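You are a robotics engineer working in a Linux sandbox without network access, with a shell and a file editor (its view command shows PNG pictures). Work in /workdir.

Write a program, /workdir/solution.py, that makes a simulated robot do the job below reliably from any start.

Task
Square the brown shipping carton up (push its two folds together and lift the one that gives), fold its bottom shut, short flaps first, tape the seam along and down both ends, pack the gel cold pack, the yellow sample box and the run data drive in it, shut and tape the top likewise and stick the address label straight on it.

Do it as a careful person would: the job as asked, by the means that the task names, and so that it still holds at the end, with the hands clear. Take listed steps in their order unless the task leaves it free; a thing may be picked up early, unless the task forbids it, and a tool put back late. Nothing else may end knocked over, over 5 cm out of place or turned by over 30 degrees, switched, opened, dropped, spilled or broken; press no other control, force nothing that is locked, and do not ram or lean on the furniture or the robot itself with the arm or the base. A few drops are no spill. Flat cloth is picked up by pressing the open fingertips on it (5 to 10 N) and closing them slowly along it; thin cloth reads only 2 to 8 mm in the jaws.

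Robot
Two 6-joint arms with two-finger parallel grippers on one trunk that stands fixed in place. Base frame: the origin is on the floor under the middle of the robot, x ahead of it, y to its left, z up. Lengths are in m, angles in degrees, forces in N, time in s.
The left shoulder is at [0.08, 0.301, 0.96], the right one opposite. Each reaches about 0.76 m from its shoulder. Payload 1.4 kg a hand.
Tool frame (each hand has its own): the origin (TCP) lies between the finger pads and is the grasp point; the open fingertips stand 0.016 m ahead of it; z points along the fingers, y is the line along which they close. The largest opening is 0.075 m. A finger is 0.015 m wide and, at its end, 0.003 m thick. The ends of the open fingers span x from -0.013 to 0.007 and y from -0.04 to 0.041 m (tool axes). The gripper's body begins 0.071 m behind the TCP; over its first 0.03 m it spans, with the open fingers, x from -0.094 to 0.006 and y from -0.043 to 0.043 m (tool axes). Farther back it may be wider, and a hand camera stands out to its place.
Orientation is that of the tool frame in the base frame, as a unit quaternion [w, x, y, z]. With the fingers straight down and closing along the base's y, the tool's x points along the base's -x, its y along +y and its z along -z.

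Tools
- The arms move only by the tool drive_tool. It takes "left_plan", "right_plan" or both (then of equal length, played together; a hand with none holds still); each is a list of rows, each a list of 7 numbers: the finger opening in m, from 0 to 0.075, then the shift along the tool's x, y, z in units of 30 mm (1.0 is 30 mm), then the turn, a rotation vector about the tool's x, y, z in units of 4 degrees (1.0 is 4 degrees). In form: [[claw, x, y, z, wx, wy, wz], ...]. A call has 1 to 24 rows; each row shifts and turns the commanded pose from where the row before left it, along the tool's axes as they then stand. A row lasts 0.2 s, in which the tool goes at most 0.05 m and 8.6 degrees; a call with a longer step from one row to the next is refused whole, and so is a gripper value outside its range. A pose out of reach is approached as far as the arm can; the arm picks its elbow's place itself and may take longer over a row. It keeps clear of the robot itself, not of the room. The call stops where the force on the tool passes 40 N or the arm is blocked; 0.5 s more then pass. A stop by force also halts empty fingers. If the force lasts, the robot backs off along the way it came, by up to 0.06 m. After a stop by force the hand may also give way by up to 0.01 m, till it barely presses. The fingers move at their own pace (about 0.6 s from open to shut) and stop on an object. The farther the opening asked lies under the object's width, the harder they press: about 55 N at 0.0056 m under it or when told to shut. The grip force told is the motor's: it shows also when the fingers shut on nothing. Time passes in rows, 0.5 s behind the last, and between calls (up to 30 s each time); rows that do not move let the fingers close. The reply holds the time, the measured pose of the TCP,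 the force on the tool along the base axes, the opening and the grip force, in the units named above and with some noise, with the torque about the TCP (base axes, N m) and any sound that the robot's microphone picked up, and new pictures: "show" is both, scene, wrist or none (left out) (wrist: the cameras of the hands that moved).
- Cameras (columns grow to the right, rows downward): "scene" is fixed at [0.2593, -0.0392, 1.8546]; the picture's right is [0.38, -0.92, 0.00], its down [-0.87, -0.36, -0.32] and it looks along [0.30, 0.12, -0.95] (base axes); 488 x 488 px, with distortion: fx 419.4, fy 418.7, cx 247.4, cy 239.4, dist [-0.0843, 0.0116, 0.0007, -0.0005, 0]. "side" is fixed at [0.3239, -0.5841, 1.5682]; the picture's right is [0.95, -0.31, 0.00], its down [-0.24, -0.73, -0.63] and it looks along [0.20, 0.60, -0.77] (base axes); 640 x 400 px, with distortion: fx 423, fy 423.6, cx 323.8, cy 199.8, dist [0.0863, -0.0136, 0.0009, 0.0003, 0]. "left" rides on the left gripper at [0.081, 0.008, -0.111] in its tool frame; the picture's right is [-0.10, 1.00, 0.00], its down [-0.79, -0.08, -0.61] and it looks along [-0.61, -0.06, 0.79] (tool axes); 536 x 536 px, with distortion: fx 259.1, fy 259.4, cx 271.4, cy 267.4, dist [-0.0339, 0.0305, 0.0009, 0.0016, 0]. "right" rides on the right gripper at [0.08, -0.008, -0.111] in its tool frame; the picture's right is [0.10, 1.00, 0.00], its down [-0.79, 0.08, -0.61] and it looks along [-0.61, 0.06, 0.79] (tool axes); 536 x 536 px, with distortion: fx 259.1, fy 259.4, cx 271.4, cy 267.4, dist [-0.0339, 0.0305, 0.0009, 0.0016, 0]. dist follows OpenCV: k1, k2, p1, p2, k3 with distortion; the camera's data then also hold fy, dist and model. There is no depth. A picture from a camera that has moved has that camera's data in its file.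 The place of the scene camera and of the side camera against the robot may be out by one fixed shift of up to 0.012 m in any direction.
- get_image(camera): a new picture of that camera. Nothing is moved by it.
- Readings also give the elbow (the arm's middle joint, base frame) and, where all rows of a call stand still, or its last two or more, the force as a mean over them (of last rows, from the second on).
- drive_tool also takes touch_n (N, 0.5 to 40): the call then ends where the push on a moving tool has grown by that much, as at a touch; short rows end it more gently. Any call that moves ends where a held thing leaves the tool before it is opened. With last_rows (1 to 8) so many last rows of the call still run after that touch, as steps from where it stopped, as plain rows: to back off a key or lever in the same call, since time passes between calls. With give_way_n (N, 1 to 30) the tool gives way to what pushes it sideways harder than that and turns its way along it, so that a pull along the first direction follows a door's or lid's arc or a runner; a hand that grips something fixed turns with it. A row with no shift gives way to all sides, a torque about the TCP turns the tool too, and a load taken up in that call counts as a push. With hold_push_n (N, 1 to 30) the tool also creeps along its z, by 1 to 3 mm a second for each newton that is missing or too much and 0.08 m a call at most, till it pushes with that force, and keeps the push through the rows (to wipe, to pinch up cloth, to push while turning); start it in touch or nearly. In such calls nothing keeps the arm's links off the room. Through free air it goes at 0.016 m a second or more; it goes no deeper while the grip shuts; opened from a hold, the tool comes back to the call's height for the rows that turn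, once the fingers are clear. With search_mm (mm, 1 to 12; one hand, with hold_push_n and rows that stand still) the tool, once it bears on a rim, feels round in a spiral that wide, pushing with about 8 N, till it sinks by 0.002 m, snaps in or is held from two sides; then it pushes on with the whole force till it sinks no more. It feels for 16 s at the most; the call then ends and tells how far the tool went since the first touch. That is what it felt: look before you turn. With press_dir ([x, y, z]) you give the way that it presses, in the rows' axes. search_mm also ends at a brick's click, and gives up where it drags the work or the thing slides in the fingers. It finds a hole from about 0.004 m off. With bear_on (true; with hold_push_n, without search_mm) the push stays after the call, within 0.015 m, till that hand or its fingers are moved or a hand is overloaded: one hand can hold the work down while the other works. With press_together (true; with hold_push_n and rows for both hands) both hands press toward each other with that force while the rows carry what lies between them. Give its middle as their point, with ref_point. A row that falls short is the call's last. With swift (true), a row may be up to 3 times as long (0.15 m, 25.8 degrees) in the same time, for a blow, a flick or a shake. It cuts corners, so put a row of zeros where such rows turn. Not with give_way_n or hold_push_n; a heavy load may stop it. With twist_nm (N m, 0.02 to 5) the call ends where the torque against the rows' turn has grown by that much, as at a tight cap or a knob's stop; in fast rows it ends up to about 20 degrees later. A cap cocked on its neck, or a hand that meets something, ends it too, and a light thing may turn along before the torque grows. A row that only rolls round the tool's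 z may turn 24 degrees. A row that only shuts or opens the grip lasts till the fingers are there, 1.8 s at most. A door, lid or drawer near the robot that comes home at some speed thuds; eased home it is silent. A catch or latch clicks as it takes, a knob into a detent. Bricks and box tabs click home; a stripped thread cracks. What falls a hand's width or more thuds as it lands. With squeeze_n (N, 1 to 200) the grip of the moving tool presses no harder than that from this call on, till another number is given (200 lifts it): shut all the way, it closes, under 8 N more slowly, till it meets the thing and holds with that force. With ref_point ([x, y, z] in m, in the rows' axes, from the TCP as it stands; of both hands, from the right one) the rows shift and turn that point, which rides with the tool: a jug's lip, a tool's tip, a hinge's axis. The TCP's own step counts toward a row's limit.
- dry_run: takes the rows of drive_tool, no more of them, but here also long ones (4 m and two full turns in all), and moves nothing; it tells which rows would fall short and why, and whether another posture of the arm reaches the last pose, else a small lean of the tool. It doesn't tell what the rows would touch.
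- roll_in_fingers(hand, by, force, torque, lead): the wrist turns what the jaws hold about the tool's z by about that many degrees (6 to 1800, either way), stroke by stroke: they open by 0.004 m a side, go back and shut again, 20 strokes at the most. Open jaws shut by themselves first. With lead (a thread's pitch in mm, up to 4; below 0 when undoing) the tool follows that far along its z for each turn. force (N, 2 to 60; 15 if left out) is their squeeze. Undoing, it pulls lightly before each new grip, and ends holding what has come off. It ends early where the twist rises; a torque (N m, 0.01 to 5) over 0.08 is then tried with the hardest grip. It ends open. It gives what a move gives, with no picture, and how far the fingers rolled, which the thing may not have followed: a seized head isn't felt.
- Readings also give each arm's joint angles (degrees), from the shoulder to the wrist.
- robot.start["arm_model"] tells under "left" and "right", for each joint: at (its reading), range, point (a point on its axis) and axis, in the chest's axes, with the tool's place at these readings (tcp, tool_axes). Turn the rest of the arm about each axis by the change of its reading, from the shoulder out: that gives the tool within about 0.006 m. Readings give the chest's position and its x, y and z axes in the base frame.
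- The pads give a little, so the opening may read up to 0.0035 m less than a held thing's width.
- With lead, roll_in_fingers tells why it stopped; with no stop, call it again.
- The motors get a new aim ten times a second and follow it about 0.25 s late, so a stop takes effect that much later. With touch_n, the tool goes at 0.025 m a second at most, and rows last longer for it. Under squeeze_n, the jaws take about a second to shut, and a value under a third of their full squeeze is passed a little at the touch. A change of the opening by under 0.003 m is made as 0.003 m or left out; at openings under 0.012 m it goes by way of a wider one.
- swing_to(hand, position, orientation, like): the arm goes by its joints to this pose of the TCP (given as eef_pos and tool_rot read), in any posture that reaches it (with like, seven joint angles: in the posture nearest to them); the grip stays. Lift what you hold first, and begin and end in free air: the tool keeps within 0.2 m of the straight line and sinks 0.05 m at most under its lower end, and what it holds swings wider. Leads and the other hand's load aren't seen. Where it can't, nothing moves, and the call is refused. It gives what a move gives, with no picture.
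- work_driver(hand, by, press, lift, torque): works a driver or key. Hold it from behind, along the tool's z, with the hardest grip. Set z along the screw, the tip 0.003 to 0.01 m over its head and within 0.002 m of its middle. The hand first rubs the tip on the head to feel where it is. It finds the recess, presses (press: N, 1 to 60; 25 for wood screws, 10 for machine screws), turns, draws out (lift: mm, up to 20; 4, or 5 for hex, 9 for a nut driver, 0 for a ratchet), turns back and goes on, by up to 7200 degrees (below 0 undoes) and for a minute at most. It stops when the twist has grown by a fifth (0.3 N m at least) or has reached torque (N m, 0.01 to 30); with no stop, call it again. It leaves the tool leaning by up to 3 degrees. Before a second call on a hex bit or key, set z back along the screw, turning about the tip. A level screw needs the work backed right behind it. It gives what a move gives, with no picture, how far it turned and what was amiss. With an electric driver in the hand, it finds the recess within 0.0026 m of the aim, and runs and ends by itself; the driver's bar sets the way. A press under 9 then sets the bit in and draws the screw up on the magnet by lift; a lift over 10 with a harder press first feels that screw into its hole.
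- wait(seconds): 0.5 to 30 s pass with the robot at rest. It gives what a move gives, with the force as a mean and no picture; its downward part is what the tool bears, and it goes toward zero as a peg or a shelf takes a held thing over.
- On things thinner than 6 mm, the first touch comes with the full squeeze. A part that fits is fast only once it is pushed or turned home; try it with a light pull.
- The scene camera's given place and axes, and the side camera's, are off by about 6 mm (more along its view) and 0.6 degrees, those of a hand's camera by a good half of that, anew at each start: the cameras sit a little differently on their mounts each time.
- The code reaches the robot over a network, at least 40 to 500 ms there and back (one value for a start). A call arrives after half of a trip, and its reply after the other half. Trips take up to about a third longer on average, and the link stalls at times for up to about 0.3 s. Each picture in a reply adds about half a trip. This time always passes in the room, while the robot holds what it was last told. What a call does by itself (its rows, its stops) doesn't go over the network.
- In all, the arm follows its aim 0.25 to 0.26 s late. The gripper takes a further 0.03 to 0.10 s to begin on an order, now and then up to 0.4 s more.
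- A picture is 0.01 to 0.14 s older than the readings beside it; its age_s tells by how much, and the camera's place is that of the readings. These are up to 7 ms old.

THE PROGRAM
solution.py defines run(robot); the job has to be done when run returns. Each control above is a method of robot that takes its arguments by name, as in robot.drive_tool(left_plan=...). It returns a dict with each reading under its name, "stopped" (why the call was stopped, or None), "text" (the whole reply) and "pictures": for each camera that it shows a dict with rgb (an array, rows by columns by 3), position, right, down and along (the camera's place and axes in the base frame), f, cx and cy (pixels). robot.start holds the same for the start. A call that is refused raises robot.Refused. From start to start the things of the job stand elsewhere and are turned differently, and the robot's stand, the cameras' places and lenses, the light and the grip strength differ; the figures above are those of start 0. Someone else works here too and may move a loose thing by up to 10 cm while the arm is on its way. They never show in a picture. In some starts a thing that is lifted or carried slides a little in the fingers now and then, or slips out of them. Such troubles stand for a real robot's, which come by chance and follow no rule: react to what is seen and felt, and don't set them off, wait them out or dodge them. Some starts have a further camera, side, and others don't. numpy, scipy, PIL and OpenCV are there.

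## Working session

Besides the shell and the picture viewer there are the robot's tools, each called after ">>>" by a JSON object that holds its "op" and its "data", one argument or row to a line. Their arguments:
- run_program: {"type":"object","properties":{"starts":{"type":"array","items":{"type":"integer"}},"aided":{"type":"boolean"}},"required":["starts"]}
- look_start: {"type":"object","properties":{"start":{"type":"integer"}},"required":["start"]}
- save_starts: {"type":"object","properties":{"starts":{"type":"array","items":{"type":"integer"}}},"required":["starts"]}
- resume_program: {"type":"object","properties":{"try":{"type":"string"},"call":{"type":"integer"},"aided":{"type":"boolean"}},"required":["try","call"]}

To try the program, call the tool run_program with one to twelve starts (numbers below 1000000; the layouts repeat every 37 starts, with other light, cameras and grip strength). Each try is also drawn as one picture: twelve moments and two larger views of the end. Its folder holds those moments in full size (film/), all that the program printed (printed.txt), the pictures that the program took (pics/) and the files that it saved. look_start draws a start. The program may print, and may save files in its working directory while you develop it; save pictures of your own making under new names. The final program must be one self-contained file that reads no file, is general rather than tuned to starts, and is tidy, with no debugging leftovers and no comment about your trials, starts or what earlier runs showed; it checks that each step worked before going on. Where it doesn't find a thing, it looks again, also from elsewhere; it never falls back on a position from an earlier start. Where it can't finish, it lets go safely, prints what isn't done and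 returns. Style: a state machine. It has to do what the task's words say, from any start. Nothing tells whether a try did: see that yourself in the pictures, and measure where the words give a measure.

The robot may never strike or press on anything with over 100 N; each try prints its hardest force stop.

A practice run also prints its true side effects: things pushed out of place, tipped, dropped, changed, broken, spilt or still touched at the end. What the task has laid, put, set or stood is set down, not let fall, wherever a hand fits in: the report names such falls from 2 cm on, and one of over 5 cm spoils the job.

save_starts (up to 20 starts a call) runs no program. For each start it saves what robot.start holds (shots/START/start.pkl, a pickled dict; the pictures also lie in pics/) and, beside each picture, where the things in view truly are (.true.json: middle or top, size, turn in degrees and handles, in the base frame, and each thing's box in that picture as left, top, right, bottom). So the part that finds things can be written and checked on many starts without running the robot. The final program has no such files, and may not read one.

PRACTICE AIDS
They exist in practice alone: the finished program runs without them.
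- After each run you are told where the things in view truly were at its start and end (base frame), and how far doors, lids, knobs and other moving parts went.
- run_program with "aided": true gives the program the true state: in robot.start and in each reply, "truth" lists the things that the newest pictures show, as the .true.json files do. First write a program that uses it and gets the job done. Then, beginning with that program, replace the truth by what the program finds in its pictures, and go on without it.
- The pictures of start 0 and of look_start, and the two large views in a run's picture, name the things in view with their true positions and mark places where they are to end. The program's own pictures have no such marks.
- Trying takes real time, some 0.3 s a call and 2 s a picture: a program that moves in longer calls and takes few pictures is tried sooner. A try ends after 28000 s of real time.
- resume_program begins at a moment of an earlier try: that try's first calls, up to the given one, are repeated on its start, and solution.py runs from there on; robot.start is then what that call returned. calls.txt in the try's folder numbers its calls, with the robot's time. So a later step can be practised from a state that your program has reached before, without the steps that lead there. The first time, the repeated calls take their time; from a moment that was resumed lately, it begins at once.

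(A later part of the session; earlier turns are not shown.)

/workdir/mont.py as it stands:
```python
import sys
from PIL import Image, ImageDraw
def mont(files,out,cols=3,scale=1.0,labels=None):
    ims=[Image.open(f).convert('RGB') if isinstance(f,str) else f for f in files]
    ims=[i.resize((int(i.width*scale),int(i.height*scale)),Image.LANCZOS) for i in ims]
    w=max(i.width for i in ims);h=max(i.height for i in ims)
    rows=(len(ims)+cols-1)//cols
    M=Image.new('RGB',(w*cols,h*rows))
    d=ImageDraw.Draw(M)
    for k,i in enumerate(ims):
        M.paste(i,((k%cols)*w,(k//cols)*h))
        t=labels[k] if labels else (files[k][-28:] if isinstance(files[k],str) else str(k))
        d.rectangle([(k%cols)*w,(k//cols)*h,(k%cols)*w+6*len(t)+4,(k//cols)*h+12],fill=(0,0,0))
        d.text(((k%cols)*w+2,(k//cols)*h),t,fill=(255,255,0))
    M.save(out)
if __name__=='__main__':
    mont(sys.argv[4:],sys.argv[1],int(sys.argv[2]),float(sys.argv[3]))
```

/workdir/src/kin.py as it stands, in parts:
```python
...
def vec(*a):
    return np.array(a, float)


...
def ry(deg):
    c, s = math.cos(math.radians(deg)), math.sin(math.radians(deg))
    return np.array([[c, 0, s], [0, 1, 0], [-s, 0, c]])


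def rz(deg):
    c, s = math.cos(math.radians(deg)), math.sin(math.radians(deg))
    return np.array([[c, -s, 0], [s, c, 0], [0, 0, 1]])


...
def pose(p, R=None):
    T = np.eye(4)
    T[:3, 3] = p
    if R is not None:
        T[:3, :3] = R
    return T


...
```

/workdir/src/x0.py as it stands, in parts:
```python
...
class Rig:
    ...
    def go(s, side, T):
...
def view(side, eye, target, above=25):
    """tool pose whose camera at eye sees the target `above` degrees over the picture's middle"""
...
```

>>> {"op": "run_program", "data": {
  "starts": [0],
  "aided": true
}}

```text
start 0: the program ran to its end; ended at 25 s after 20 calls; force stops 0; side effects: none; picture: runs/003_start0/film.png
truly, at the start (base frame, m): brown shipping carton middle [0.522, 0.199, 0.742], turned -80.0 degrees; gel cold pack middle [0.635, 0.452, 0.757], turned 14.0 degrees; brown shipping carton inside top [0.479, 0.191, 0.828], turned -80.0 degrees; yellow sample box middle [0.623, 0.543, 0.765], turned 10.0 degrees; run data drive middle [0.612, 0.634, 0.754], turned 7.0 degrees; address label middle [0.559, -0.351, 0.821], turned -91.0 degrees; brown shipping carton back bottom flap middle [0.461, 0.015, 0.752], turned to 0.0 degrees (shut 90.0, open 0.0); brown shipping carton right bottom flap middle [0.471, -0.019, 0.745], turned to -0.0 degrees (shut 90.0, open 0.0); brown shipping carton front bottom flap middle [0.43, 0.182, 0.742], turned to 0.0 degrees (shut 90.0, open 0.0); brown shipping carton left bottom flap middle [0.428, 0.217, 0.749], turned to 0.0 degrees (shut 90.0, open 0.0); brown shipping carton back wall middle [0.553, 0.032, 0.752], turned to 178.0 degrees (shut 90.0, open 0.0); brown shipping carton right wall middle [0.559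, -0.003, 0.745], turned to 2.0 degrees (shut 90.0, open 0.0); brown shipping carton left wall middle [0.516, 0.233, 0.749], turned to 2.0 degrees (shut 90.0, open 0.0); brown shipping carton back top flap middle [0.645, 0.049, 0.752], turned to 0.0 degrees (shut 90.0, open 0.0); brown shipping carton right top flap middle [0.648, 0.013, 0.745], turned to -0.0 degrees (shut 90.0, open 0.0); blue tape gun middle [0.606, -0.198, 0.774], turned 9.0 degrees
truly, at the end (base frame, m): gel cold pack middle [0.635, 0.452, 0.757], turned 14.0 degrees; brown shipping carton inside top [0.479, 0.191, 0.828], turned -80.0 degrees; yellow sample box middle [0.623, 0.543, 0.765], turned 10.0 degrees; run data drive middle [0.612, 0.634, 0.754], turned 7.0 degrees; address label middle [0.559, -0.351, 0.821], turned -91.0 degrees; brown shipping carton right bottom flap middle [0.471, -0.019, 0.745], turned to -0.0 degrees (shut 90.0, open 0.0); brown shipping carton back bottom flap middle [0.461, 0.015, 0.752], turned to 0.0 degrees (shut 90.0, open 0.0); brown shipping carton front top flap middle [0.615, 0.216, 0.742], turned to 0.0 degrees (shut 90.0, open 0.0); brown shipping carton left top flap middle [0.605, 0.25, 0.749], turned to 0.0 degrees (shut 90.0, open 0.0); brown shipping carton right wall middle [0.559, -0.003, 0.745], turned to 2.0 degrees (shut 90.0, open 0.0); brown shipping carton back wall middle [0.553, 0.032, 0.752], turned to 178.0 degrees (shut 90.0, open 0.0); brown shipping carton back top flap middle [0.645, 0.049, 0.752], turned to 0.0 degrees (shut 90.0, open 0.0); brown shipping carton left wall middle [0.516, 0.233, 0.749], turned to 2.0 degrees (shut 90.0, open 0.0); carton leaflet middle [0.892, 0.168, 0.873], turned -80.0 degrees; blue tape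 gun middle [0.606, -0.198, 0.774], turned 9.0 degrees; brown shipping carton right top flap middle [0.648, 0.013, 0.745], turned to -0.0 degrees (shut 90.0, open 0.0)
truly, parts that move: brown shipping carton back bottom flap turns from 90 (shut) to 0 (open) degrees: 0 at the start, 0 to 0 on the way, 0 at the end; brown shipping carton right bottom flap turns from 90 (shut) to 0 (open) degrees: -0 at the start, -0 to -0 on the way, -0 at the end; brown shipping carton front bottom flap turns from 90 (shut) to 0 (open) degrees: 0 at the start, 0 to 0 on the way, 0 at the end; brown shipping carton left bottom flap turns from 90 (shut) to 0 (open) degrees: 0 at the start, 0 to 0 on the way, 0 at the end; brown shipping carton back wall turns from 90 (shut) to 0 (open) degrees: 178 at the start, 178 to 178 on the way, 178 at the end; brown shipping carton right wall turns from 90 (shut) to 0 (open) degrees: 2 at the start, 2 to 2 on the way, 2 at the end; brown shipping carton left wall turns from 90 (shut) to 0 (open) degrees: 2 at the start, 2 to 2 on the way, 2 at the end; brown shipping carton back top flap turns from 90 (shut) to 0 (open) degrees: 0 at the start, 0 to 0 on the way, 0 at the end
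e', 'left_joint angles', 'left_elbow', 'right_eef_pos', 'right_tool_rot', 'right_wrist_force', 'right_moment', 'right_grip_width', 'right_finger_force', 'right_joint angles', 'right_elbow', 'chest position', 'chest axes', 'truth', 'pictures', 'arm_model'])
['Refused', 'start']
go right [10. 42. 47. 91. 90. 10.] margin -3.2
  err [-21.2  50.8  -0.6] [-0.1 -1.  -0. ] dq [ 7.2 -4.4  7.4 -4.   0.2  7.3] None [-4.7, -0.4, -2.2] 1.8
go right [ 9. 56. 48. 77. 90.  9.] margin 11.3
  err [-18.7  51.2   4.6] [-0.1 -1.1 -0.1] dq [ 6.4 -4.3  6.7 -3.6  0.2  6.4] None [1.2, 0.8, 1.5] 3.2
go right [11. 69. 21. 80. 92. 11.] margin -2.9
  err [-19.   47.6   1.7] [-0.7 -0.6 -0.1] dq [ 5.4 -8.  15.2 -7.8  0.4  5.2] None [-8.5, -2.6, -1.0] 4.5
go right [ 7. 47. 66. 52. 92. 96.] margin 21.5
  err [-21.9  52.9  -7.7] [ 0.6  0.4 -0.9] dq [ 6.6 -2.1  5.3 -2.4  1.3  5.4] None [5.4, 1.3, -0.1] 7.7
go right [ 15.  50.  59.  56.  94. -76.] margin 32.2
  err [-21.2  48.9   0.1] [ 0.7 -0.5  0.8] dq [ 6.1 -2.2  4.  -2.2  1.4  6.7] None [-4.1, -1.7, -1.1] 13.1
go right [-6. 57. 35. 89. 90. -6.] margin -0.8
  err [-19.6  50.7  -9.2] [ 0.2  0.  -1. ] dq [  6.2  -9.8  20.1 -10.3   0.2   5.2] None [-1.2, 0.7, -0.5] 16.4
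go right [24. 30. 64. 56. 87. -5.] margin 32.0
  err [-20.1  49.5  -6.2] [-0.2  0.6  0.2] dq [ 6.8  1.9 -1.6  0.2  3.3  6.1] None [1.2, 0.1, 0.7] 18.6
dict_keys(['stopped', 'text', 'taken', 'truth', 'pictures']) taken
go left [ 7. 22. 64. 64. 94.  6.] margin 24.0
  err [-4.6  1.4  1.1] [0.4 0.1 0.1] dq [-0.2 -1.2  1.4 -0.2 -0.5 -0.4] None [-4.3, 1.0, -3.6] 20.8
go left [13. 41. 55. 29. 92.  2.] margin 29.4
  err [-4.6  5.2  1.7] [-0.7  0.4 -0.6] dq [-0.3 -1.2  1.3  0.3  0.5  0.4] None [-6.1, 2.2, -3.2] 22.6
time: 24.4
left_eef_pos: [0.6556, 0.1751, 1.0222]
left_tool_rot: [0.458, 0.07, 0.885, -0.037]
left_wrist_force: [-3.7, 1.1, -1.8]
left_mean force: [-4.05, 1.15, -1.47]
left_moment: [0.0, 0.01, 0.05]
left_grip_width: 0.0749
left_finger_force: 0.1
left_joint angles: [12.4, 39.6, 0.0, 56.5, 29.3, 92.6, 2.0]
left_elbow: [0.2441, 0.2591, 1.1643]
right_eef_pos: [0.4794, -0.049, 0.9935]
right_tool_rot: [0.244, -0.251, 0.934, 0.068]
right_wrist_force: [3.0, 1.5, 0.8]
right_mean force: [2.88, 1.37, 0.94]
right_moment: [0.01, 0.03, -0.02]
right_grip_width: 0.0749
right_finger_force: 0.0
right_joint angles: [30.9, 32.1, 0.0, 62.3, 56.2, 90.1, 0.8]
right_elbow: [0.1969, -0.218, 1.1839]
chest position: [0.0001, 0.0, 0.96]
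chest axes: [[1.0, 0.0, 0.0], [0.0, 1.0, 0.0], [0.0, 0.0, 1.0]]
```

```bash
cd /workdir; ls runs/003_start0 runs/003_start0/*/; cat runs/003_start0/calls.txt | cut -c1-200 | head -30; python3 mont.py v/a.png 3 1 runs/003_start0/pics/*{right,left}.png
```

```text
runs/003_start0:
calls.txt
film
film.png
pics
printed.txt
solution.py

runs/003_start0/film/:
00_0s.png
01_0s.png
02_8s.png
03_8s.png
04_13s.png
05_13s.png
06_19s.png
07_19s.png
08_24s.png
09_24s.png
10_25s.png
11_25s.png

runs/003_start0/pics/:
000_left.json
000_left.png
000_right.json
000_right.png
000_scene.json
000_scene.png
000_side.json
000_side.png
002_right.json
002_right.png
004_right.json
004_right.png
006_right.json
006_right.png
009_right.json
009_right.png
012_right.json
012_right.png
014_right.json
014_right.png
017_right.json
017_right.png
019_left.json
019_left.png
021_left.json
021_left.png
024_side.json
024_side.png
1 1.8 s drive_tool
2 1.9 s get_image
3 3.2 s drive_tool
4 3.3 s get_image
5 4.5 s drive_tool
6 4.6 s get_image
7 7.7 s drive_tool
8 7.8 s get_image
9 13.1 s drive_tool
10 13.3 s get_image
11 16.4 s drive_tool
12 16.5 s get_image
13 18.6 s drive_tool
14 18.7 s get_image
15 20.8 s drive_tool
16 20.9 s get_image
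17 22.6 s drive_tool
18 22.7 s get_image
19 24.4 s wait
20 24.5 s get_image
```

View /workdir/v/a.png

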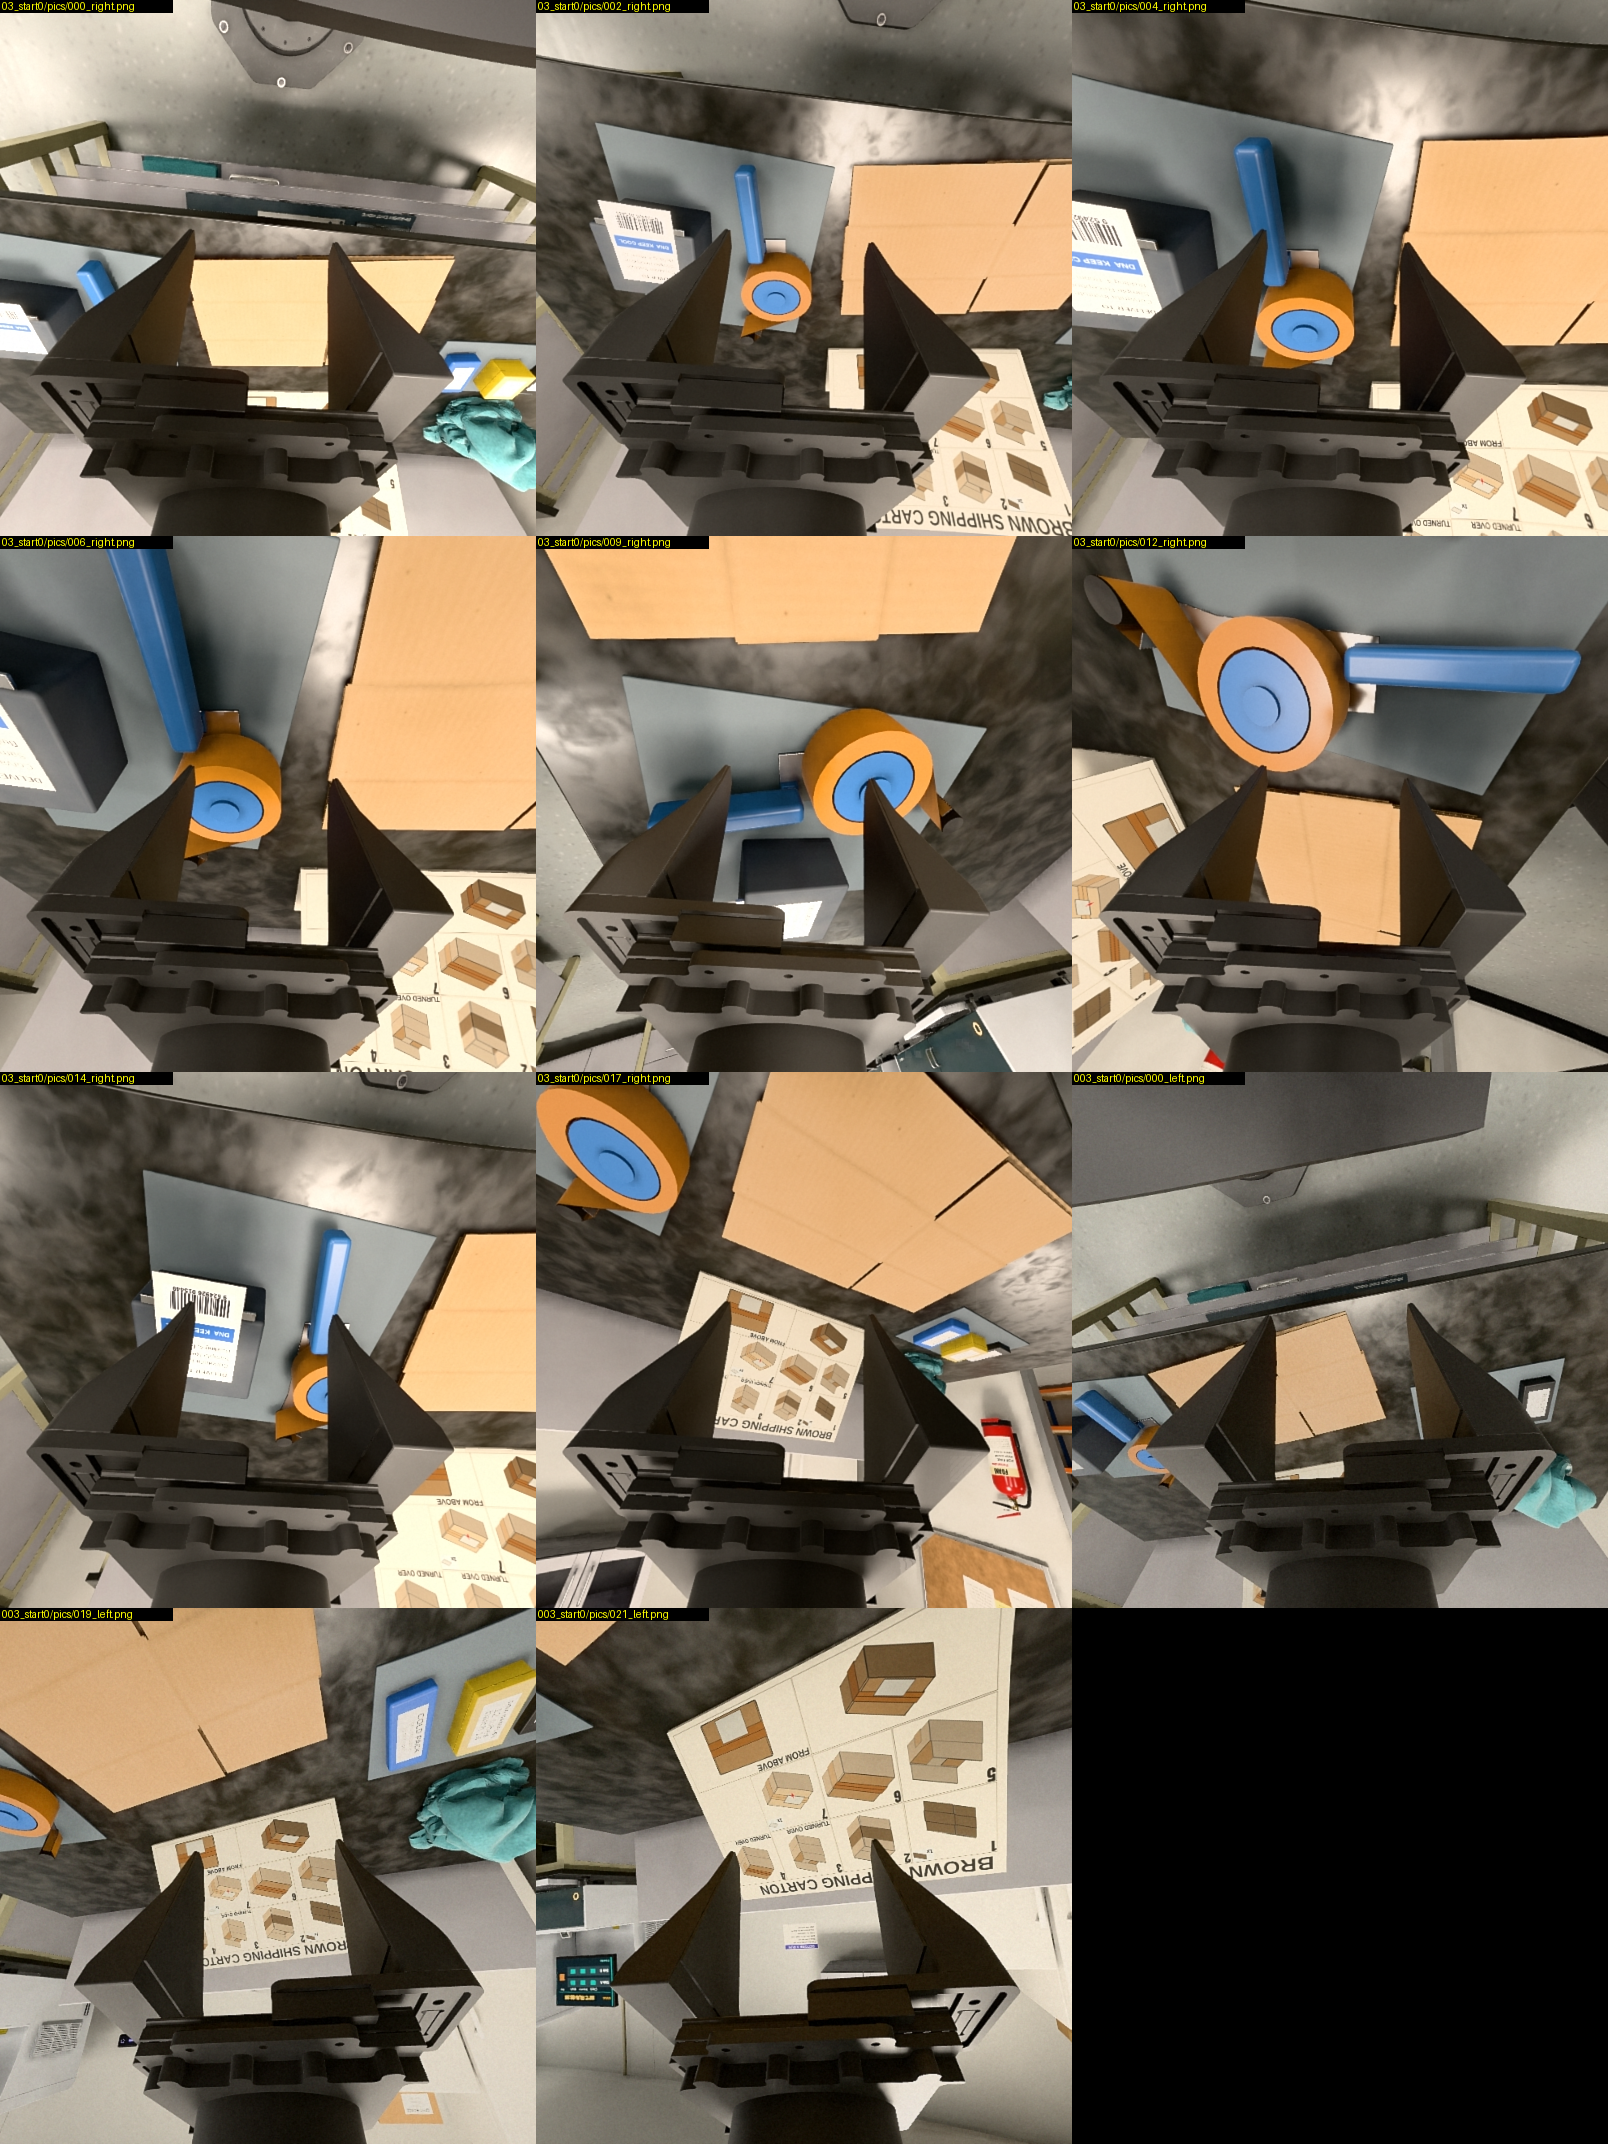

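```bash
cd /workdir; cat > src/e1.py <<'E'

def run(robot):
    g = Rig(robot)
    def tool(yaw, pitch, roll=0): return rz(yaw) @ ry(180 - pitch) @ rz(roll)
    G = vec(0.35, -0.22, 0.774); u = rz(3) @ vec(1, 0, 0); head = G + 0.14 * u
    g.go('right', pose((0.35, -0.2, 0.95), tool(0, 10)))
    for eye, tg, ab in [(G + vec(0, 0, 0.27), G, 20), (head + vec(-0.01, -0.02, 0.19), head + vec(-0.01, -0.02, 0), 30), (head + vec(-0.08, 0.08, 0.15), head, 28), (head + vec(-0.08, -0.1, 0.15), head, 28), (vec(0.2, -0.37, 1.03), vec(0.26, -0.37, 0.82), 28)]:
        T = view('right', eye, tg, ab); print(np.round(T[:3, 3], 3))
        g.go('right', T)
        r = robot.get_image(camera='right')
    g.go('right', pose((0.35, -0.2, 0.95), tool(0, 10)))
    for k in range(3):
        g.r = robot.drive_tool(right_plan=[[0.075, 0, 0, 0, 0, 0, 0]] * 2); print(g.r['right_eef_pos'], g.r['time'])
    for d in (1, 1, 1, 1, 1, 1, -1, -1, -1, -1, -1, -1):
        g.r = robot.drive_tool(right_plan=[[0.075, 0, d * 0.05, 0, 0, 0, 0]]); print(g.r['right_eef_pos'], g.r['right_wrist_force'])
    g.r = robot.drive_tool(right_plan=[[0.075, 0, 0, -1, 0, 0, 0]] * 8); print(g.r['text'])
    g.r = robot.drive_tool(right_plan=[[0.075, 0, 0, 1, 0, 0, 0]] * 8); print(g.r['text'][:300])
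    for p, R in [((0.5, 0.25, 1.05), tool(0, 30)), ((0.66, 0.17, 1.02), tool(-10, 55)), ((0.70, 0.12, 1.08), tool(-10, 65))]:
        g.go('left', pose(p, R))
        r = robot.get_image(camera='left')
    print([t for t in r['truth'] if 'leaf' in t['name']])
    print(robot.dry_run(left_plan=[[0.075, 0, 0, 10, 0, 0, 0]]))
E
cat src/kin.py src/x0.py src/e1.py > solution.py
```

```text
(no output)
```

>>> {"op": "run_program", "data": {
  "starts": [32],
  "aided": true
}}

```text
start 32: the program ran to its end; ended at 39 s after 36 calls; force stops 0; side effects: none; picture: runs/004_start32/film.png
truly, at the start (base frame, m): brown shipping carton middle [0.423, 0.151, 0.742], turned -87.0 degrees; gel cold pack middle [0.347, 0.422, 0.757], turned -63.0 degrees; brown shipping carton inside top [0.379, 0.148, 0.828], turned -87.0 degrees; yellow sample box middle [0.433, 0.454, 0.765], turned -67.0 degrees; run data drive middle [0.519, 0.486, 0.754], turned -70.0 degrees; address label middle [0.284, -0.37, 0.821], turned -97.0 degrees; brown shipping carton back bottom flap middle [0.339, -0.024, 0.752], turned to 0.0 degrees (shut 90.0, open 0.0); brown shipping carton front bottom flap middle [0.329, 0.146, 0.742], turned to 0.0 degrees (shut 90.0, open 0.0); brown shipping carton left bottom flap middle [0.331, 0.181, 0.749], turned to 0.0 degrees (shut 90.0, open 0.0); brown shipping carton back wall middle [0.433, -0.019, 0.752], turned to 178.0 degrees (shut 90.0, open 0.0); brown shipping carton right wall middle [0.435, -0.054, 0.745], turned to 2.0 degrees (shut 90.0, open 0.0); brown shipping carton left wall middle [0.421, 0.186, 0.749], turned to 2.0 degrees (shut 90.0, open 0.0); blue tape gun middle [0.346, -0.223, 0.774], turned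 3.0 degrees; brown shipping carton back top flap middle [0.526, -0.013, 0.752], turned to 0.0 degrees (shut 90.0, open 0.0); brown shipping carton right top flap middle [0.525, -0.049, 0.745], turned to -0.0 degrees (shut 90.0, open 0.0); brown shipping carton front top flap middle [0.517, 0.156, 0.742], turned to 0.0 degrees (shut 90.0, open 0.0)
truly, at the end (base frame, m): brown shipping carton middle [0.423, 0.151, 0.742], turned -87.0 degrees; gel cold pack middle [0.347, 0.422, 0.757], turned -63.0 degrees; brown shipping carton inside top [0.379, 0.148, 0.828], turned -87.0 degrees; yellow sample box middle [0.433, 0.454, 0.765], turned -67.0 degrees; run data drive middle [0.519, 0.486, 0.754], turned -70.0 degrees; address label middle [0.284, -0.37, 0.821], turned -97.0 degrees; blue tape gun middle [0.346, -0.223, 0.774], turned 3.0 degrees; packing tool board middle [0.348, -0.303, 0.742], turned -97.0 degrees; brown shipping carton right bottom flap middle [0.345, -0.059, 0.745], turned to -0.0 degrees (shut 90.0, open 0.0); brown shipping carton right wall middle [0.435, -0.054, 0.745], turned to 2.0 degrees (shut 90.0, open 0.0); label feeder middle [0.31, -0.373, 0.782], turned -97.0 degrees; brown shipping carton back bottom flap middle [0.339, -0.024, 0.752], turned to 0.0 degrees (shut 90.0, open 0.0); brown shipping carton back wall middle [0.433, -0.019, 0.752], turned to 178.0 degrees (shut 90.0, open 0.0); brown shipping carton right top flap middle [0.525, -0.049, 0.745], turned to -0.0 degrees (shut 90.0, open 0.0); carton leaflet middle [0.718, 0.089, 0.873], turned -92.0 degrees; brown shipping carton back top flap middle [0.526, -0.013, 0.752], turned to 0.0 degrees (shut 90.0, open 0.0)
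truly, parts that move: brown shipping carton back bottom flap turns from 90 (shut) to 0 (open) degrees: 0 at the start, 0 to 0 on the way, 0 at the end; brown shipping carton front bottom flap turns from 90 (shut) to 0 (open) degrees: 0 at the start, 0 to 0 on the way, 0 at the end; brown shipping carton left bottom flap turns from 90 (shut) to 0 (open) degrees: 0 at the start, 0 to 0 on the way, 0 at the end; brown shipping carton back wall turns from 90 (shut) to 0 (open) degrees: 178 at the start, 178 to 178 on the way, 178 at the end; brown shipping carton right wall turns from 90 (shut) to 0 (open) degrees: 2 at the start, 2 to 2 on the way, 2 at the end; brown shipping carton left wall turns from 90 (shut) to 0 (open) degrees: 2 at the start, 2 to 2 on the way, 2 at the end; brown shipping carton back top flap turns from 90 (shut) to 0 (open) degrees: 0 at the start, 0 to 0 on the way, 0 at the end; brown shipping carton right top flap turns from 90 (shut) to 0 (open) degrees: -0 at the start, -0 to -0 on the way, -0 at the end
inside', 'top': [0.379, 0.148, 0.828], 'size': [0.228, 0.158], 'yaw': -87.0}, {'name': 'yellow sample box', 'centre': [0.433, 0.454, 0.765], 'size': [0.085, 0.056, 0.04], 'yaw': -67.0, 'tilt': 0, 'foot_top_z': [0.745, 0.785]}, {'name': 'run data drive', 'centre': [0.519, 0.486, 0.754], 'size': [0.11, 0.054, 0.018], 'yaw': -70.0, 'tilt': 0, 'foot_top_z': [0.745, 0.763]}, {'name': 'address label', 'centre': [0.284, -0.37, 0.821], 'size': [0.076, 0.114, 0.0], 'yaw': -97.0, 'tilt': 0, 'foot_top_z': [0.82, 0.821]}, {'name': 'blue tape gun', 'centre': [0.346, -0.223, 0.774], 'size': [0.307, 0.125, 0.058], 'yaw': 3.0, 'tilt': 0, 'foot_top_z': [0.745, 0.803], 'handles': [[0.254, -0.245, 0.774]]}, {'name': 'packing tool board', 'centre': [0.348, -0.303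, 0.742], 'size': [0.29, 0.34, 0.005], 'yaw': -97.0, 'tilt': 0, 'foot_top_z': [0.74, 0.745]}, {'name': 'brown shipping carton right bottom flap', 'centre': [0.345, -0.059, 0.745], 'handles': [[0.309, -0.034, 0.744]], 'moves': 'turns', 'axis': [-0.06, 1.0, -0.03], 'pivot': [0.388, -0.056, 0.745], 'now': -0.0, 'shut_open': [90.0, 0.0]}, {'name': 'brown shipping carton right wall', 'centre': [0.435, -0.054, 0.745], 'moves': 'turns', 'axis': [-1.0, -0.06, 0.0], 'pivot': [0.43, 0.031, 0.743], 'now': 2.0, 'shut_open': [90.0, 0.0]}, {'name': 'label feeder', 'centre': [0.31, -0.373, 0.782], 'size': [0.12, 0.118, 0.075], 'yaw': -97.0, 'tilt': 0, 'foot_top_z': [0.745, 0.82]}, {'name': 'brown shipping carton back bottom flap', 'centre': [0.339, -0.024, 0.752], 'handles': [[0.307, -0.065, 0.752]], 'moves': 'turns', 'axis': [0.06, -1.0, 0.0], 'pivot': [0.382, -0.022, 0.752], 'now': 0.0, 'shut_open': [90.0, 0.0]}, {'name': 'brown shipping carton back wall', 'centre': [0.433, -0.019, 0.752], 'moves': 'turns', 'axis': [-1.0, -0.06, 0.0], 'pivot': [0.44, -0.138, 0.75], 'now': 178.0, 'shut_open': [90.0, 0.0]}, {'name': 'brown shipping carton right top flap', 'centre': [0.525, -0.049, 0.745], 'handles': [[0.559, -0.047, 0.745]], 'moves': 'turns', 'axis': [0.06, -1.0, 0.03], 'pivot': [0.481, -0.051, 0.745], 'now': -0.0, 'shut_open': [90.0, 0.0]}, {'name': 'carton leaflet', 'centre': [0.718, 0.089, 0.873], 'size': [0.42, 0.193, 0.265], 'yaw': -92.0, 'tilt': 0, 'foot_top_z': [0.74, 1.005]}, {'name': 'brown shipping carton back top flap', 'centre': [0.526, -0.013, 0.752], 'handles': [[0.561, -0.011, 0.752]], 'moves': 'turns', 'axis': [-0.06, 1.0, 0.0], 'pivot': [0.483, -0.016, 0.752], 'now': 0.0, 'shut_open': [90.0, 0.0]}], 'pictures': {}}
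```

```bash
cd /workdir; cut -c1-700 runs/004_start32/printed.txt | grep -v "^left_\|chest"; python3 mont.py v/a.png 3 1 $(ls runs/004_start32/pics/*right.png | tail -5) $(ls runs/004_start32/pics/*left.png | tail -1)
```

```text
go right [ 18.   8. 102.  61.  93.  18.] margin 27.4
  err [ 0.2  2.2 -2.1] [-0.2  0.6  0.1] dq [ 0.1  0.7 -0.4  0.2 -0.3  0.3] None [3.7, 0.8, 0.5] 2.0
[ 0.35  -0.263  0.914]
go right [-11.   9. 116.  59.  73.  84.] margin 28.9
  err [ 0.3  0.2 -0.3] [ 0.1 -0.5 -0.7] dq [ 0.3  0.2 -0.4  0.2  0.5 -0.3] None [-0.7, -0.5, 0.3] 5.2
[ 0.491 -0.296  0.843]
go right [-8. 44. 76. 62. 83. 77.] margin 26.2
  err [-0.4 -0.7  3.4] [-1.1  0.2  0.3] dq [-0.2 -1.4  1.5 -1.2 -0.4  0.2] None [-4.4, 1.1, -0.4] 6.8
[ 0.495 -0.22   0.862]
go right [ 14.  32.  91.  42. 113.  63.] margin 46.1
  err [-0.7 -0.6 -4.6] [0.6 0.8 0.4] dq [-0.3  0.8 -0.3  0.4 -0.6  0.4] None [2.9, -0.1, -0.6] 8.9
[ 0.491 -0.217  0.869]
go right [  6.  29.  96.  34.  68. -32.] margin 54.3
  err [-1.6  0.3 -4.9] [-0.2  0.9  0.7] dq [ 0.2  0.7 -0.   0.2  0.4  0.6] None [4.6, 1.3, -0.7] 12.3
[ 0.292 -0.37   0.928]
go right [-16.  -1. 117.  58.  88. -10.] margin 29.5
  err [ 6.4  0.5 -2.5] [-0.3 -0.6 -0.6] dq [ 0.4  1.  -0.3 -1.2 -0.3 -0.3] None [2.2, -0.4, 0.8] 14.4
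go right [ 18.   8. 102.  61.  93.  18.] margin 27.4
  err [ 0.1 -1.8 -1.4] [-0.6 -0.4  0. ] dq [-0.6 -0.7  1.1 -1.  -0.6 -0.5] None [-2.9, -1.5, -2.2] 16.2
[0.3499, -0.2012, 0.9489] 17.2
[0.3499, -0.2012, 0.9489] 18.2
[0.3499, -0.2012, 0.9489] 19.1
[0.3507, -0.2002, 0.95] [-1.7, -1.4, -0.9]
[0.3499, -0.1981, 0.95] [-0.5, -0.7, -0.2]
[0.3495, -0.197, 0.9497] [-1.8, -0.7, -0.8]
[0.3492, -0.1952, 0.9497] [-1.8, -1.4, -0.6]
[0.3491, -0.1933, 0.9496] [-1.4, -0.5, -1.0]
[0.3489, -0.1918, 0.9497] [-1.9, -1.2, -2.1]
[0.3489, -0.192, 0.9498] [-2.2, -1.1, 0.0]
[0.3496, -0.1929, 0.9496] [-0.3, 0.1, -0.2]
[0.3491, -0.1937, 0.9498] [-0.9, -0.2, -1.8]
[0.3492, -0.1943, 0.9499] [-0.5, 0.5, -0.6]
[0.3499, -0.196, 0.9496] [-0.2, 0.5, 0.2]
[0.3503, -0.1974, 0.9497] [-0.6, 1.0, 0.6]
time: 30.3
right_eef_pos: [0.3272, -0.1995, 1.068]
right_tool_rot: [0.09, 0.0, 0.996, 0.006]
right_wrist_force: [-1.4, -0.5, -2.2]
right_moment: [0.04, -0.01, 0.04]
right_grip_width: 0.0751
right_finger_force: 0.0
right_joint angles: [19.4, 6.3, 0.0, 76.5, 87.2, 92.8, 19.2]
right_elbow: [0.1061, -0.284, 1.2219]
right hand out of reach, approached as far as the arm can: row 5 (row 5: joint 4 at its end (1 is at the shoulder); short by 0.029 m and 0.0 degrees)
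right joints allow a turn about the tool's z of: [100.0, -140.0]
time: 32.5
go left [ 7. 22. 64. 64. 94.  6.] margin 24.0
  err [-3.2  0.3  1.3] [0.1 0.3 0.2] dq [-0.  -0.4  0.   0.7 -0.2 -0.3] None [-4.9, 1.6, -2.8] 35.7
go left [13. 41. 55. 29. 92.  2.] margin 29.4
  err [-2.1  4.3  1.2] [-0.6  0.8 -0.3] dq [-0.2  0.1 -1.   1.8  0.5  0.1] None [-5.7, 1.9, -1.9] 37.5
go left [17. 60. 14. 42. 96.  3.] margin -5.3
  err [-0.7 -2.9 -4.4] [0.5 0.4 0.4] dq [ 0.2 -2.3  5.4 -2.8 -0.4 -0.3] None [-3.7, 1.3, 0.4] 38.9
[{'name': 'carton leaflet', 'centre': [0.718, 0.089, 0.873], 'size': [0.42, 0.193, 0.265], 'yaw': -92.0, 'tilt': 0, 'foot_top_z': [0.74, 1.005]}]
{'stopped': None, 'text': 'left hand would fall short: row 1 (row 1: the arm is stretched; short by 0.3 m and 0.0 degrees; no clear posture reaches the last pose from here)', 'left hand would fall short': 'row 1 (row 1: the arm is stretched; short by 0.3 m and 0.0 degrees; no clear posture reaches the last pose from here)', 'truth': [{'name': 'brown shipping carton', 'centre': [0.423, 0.151, 0.742], 'size': [0.24, 0.101, 0.004], 'yaw': -87.0, 'tilt': 0, 'foot_top_z': [0.74, 0.743]}, {'name': 'gel cold pack', 'centre': [0.347, 0.422, 0.757], 'size': [0.115, 0.056, 0.024], 'yaw': -63.0, 'tilt': 0, 'foot_top_z': [0.745, 0.769]}, {'name': 'brown shipping carton inside', 'top': [0.379, 0.148, 0.8
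```

View /workdir/v/a.png

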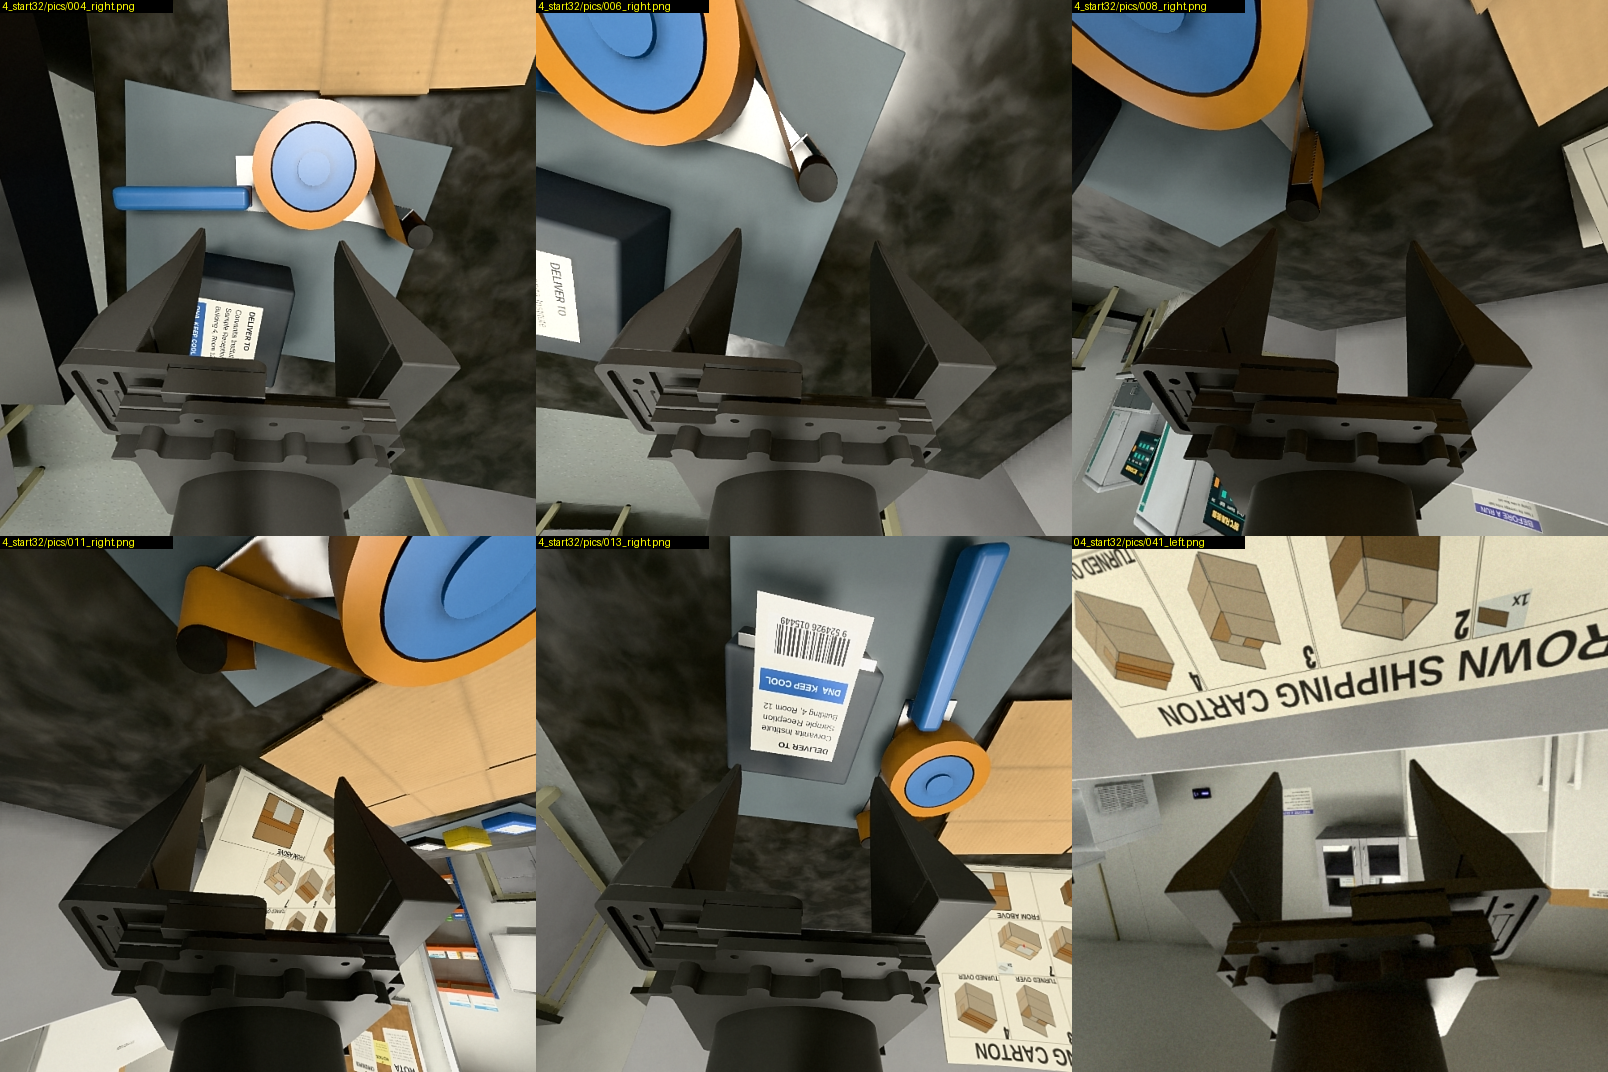

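```bash
cd /workdir; ls runs/004_start32/pics/*left.png; python3 -c "
from mont import *
d='runs/004_start32/pics/'
a=Image.open(d+'004_right.png').crop((330,140,450,260)).resize((600,600),Image.BICUBIC)
b=Image.open(d+'006_right.png').crop((190,80,330,220)).resize((600,600),Image.BICUBIC)
c=Image.open(d+'008_right.png').crop((160,90,300,230)).resize((600,600),Image.BICUBIC)
e=Image.open(d+'011_right.png').crop((160,0,320,160)).resize((600,600),Image.BICUBIC)
import numpy as np
f=lambda i:Image.fromarray((255*(np.array(i.convert('RGB'))/255)**0.6).astype('uint8'))
mont([f(a),f(b),f(c),f(e)],'v/a.png',2)
a=Image.open('runs/003_start0/pics/021_left.png').crop((110,0,500,300)).rotate(180).resize((1170,900),Image.BICUBIC).save('v/b.png')
"
```

```text
runs/004_start32/pics/000_left.png
runs/004_start32/pics/037_left.png
runs/004_start32/pics/039_left.png
runs/004_start32/pics/041_left.png
```

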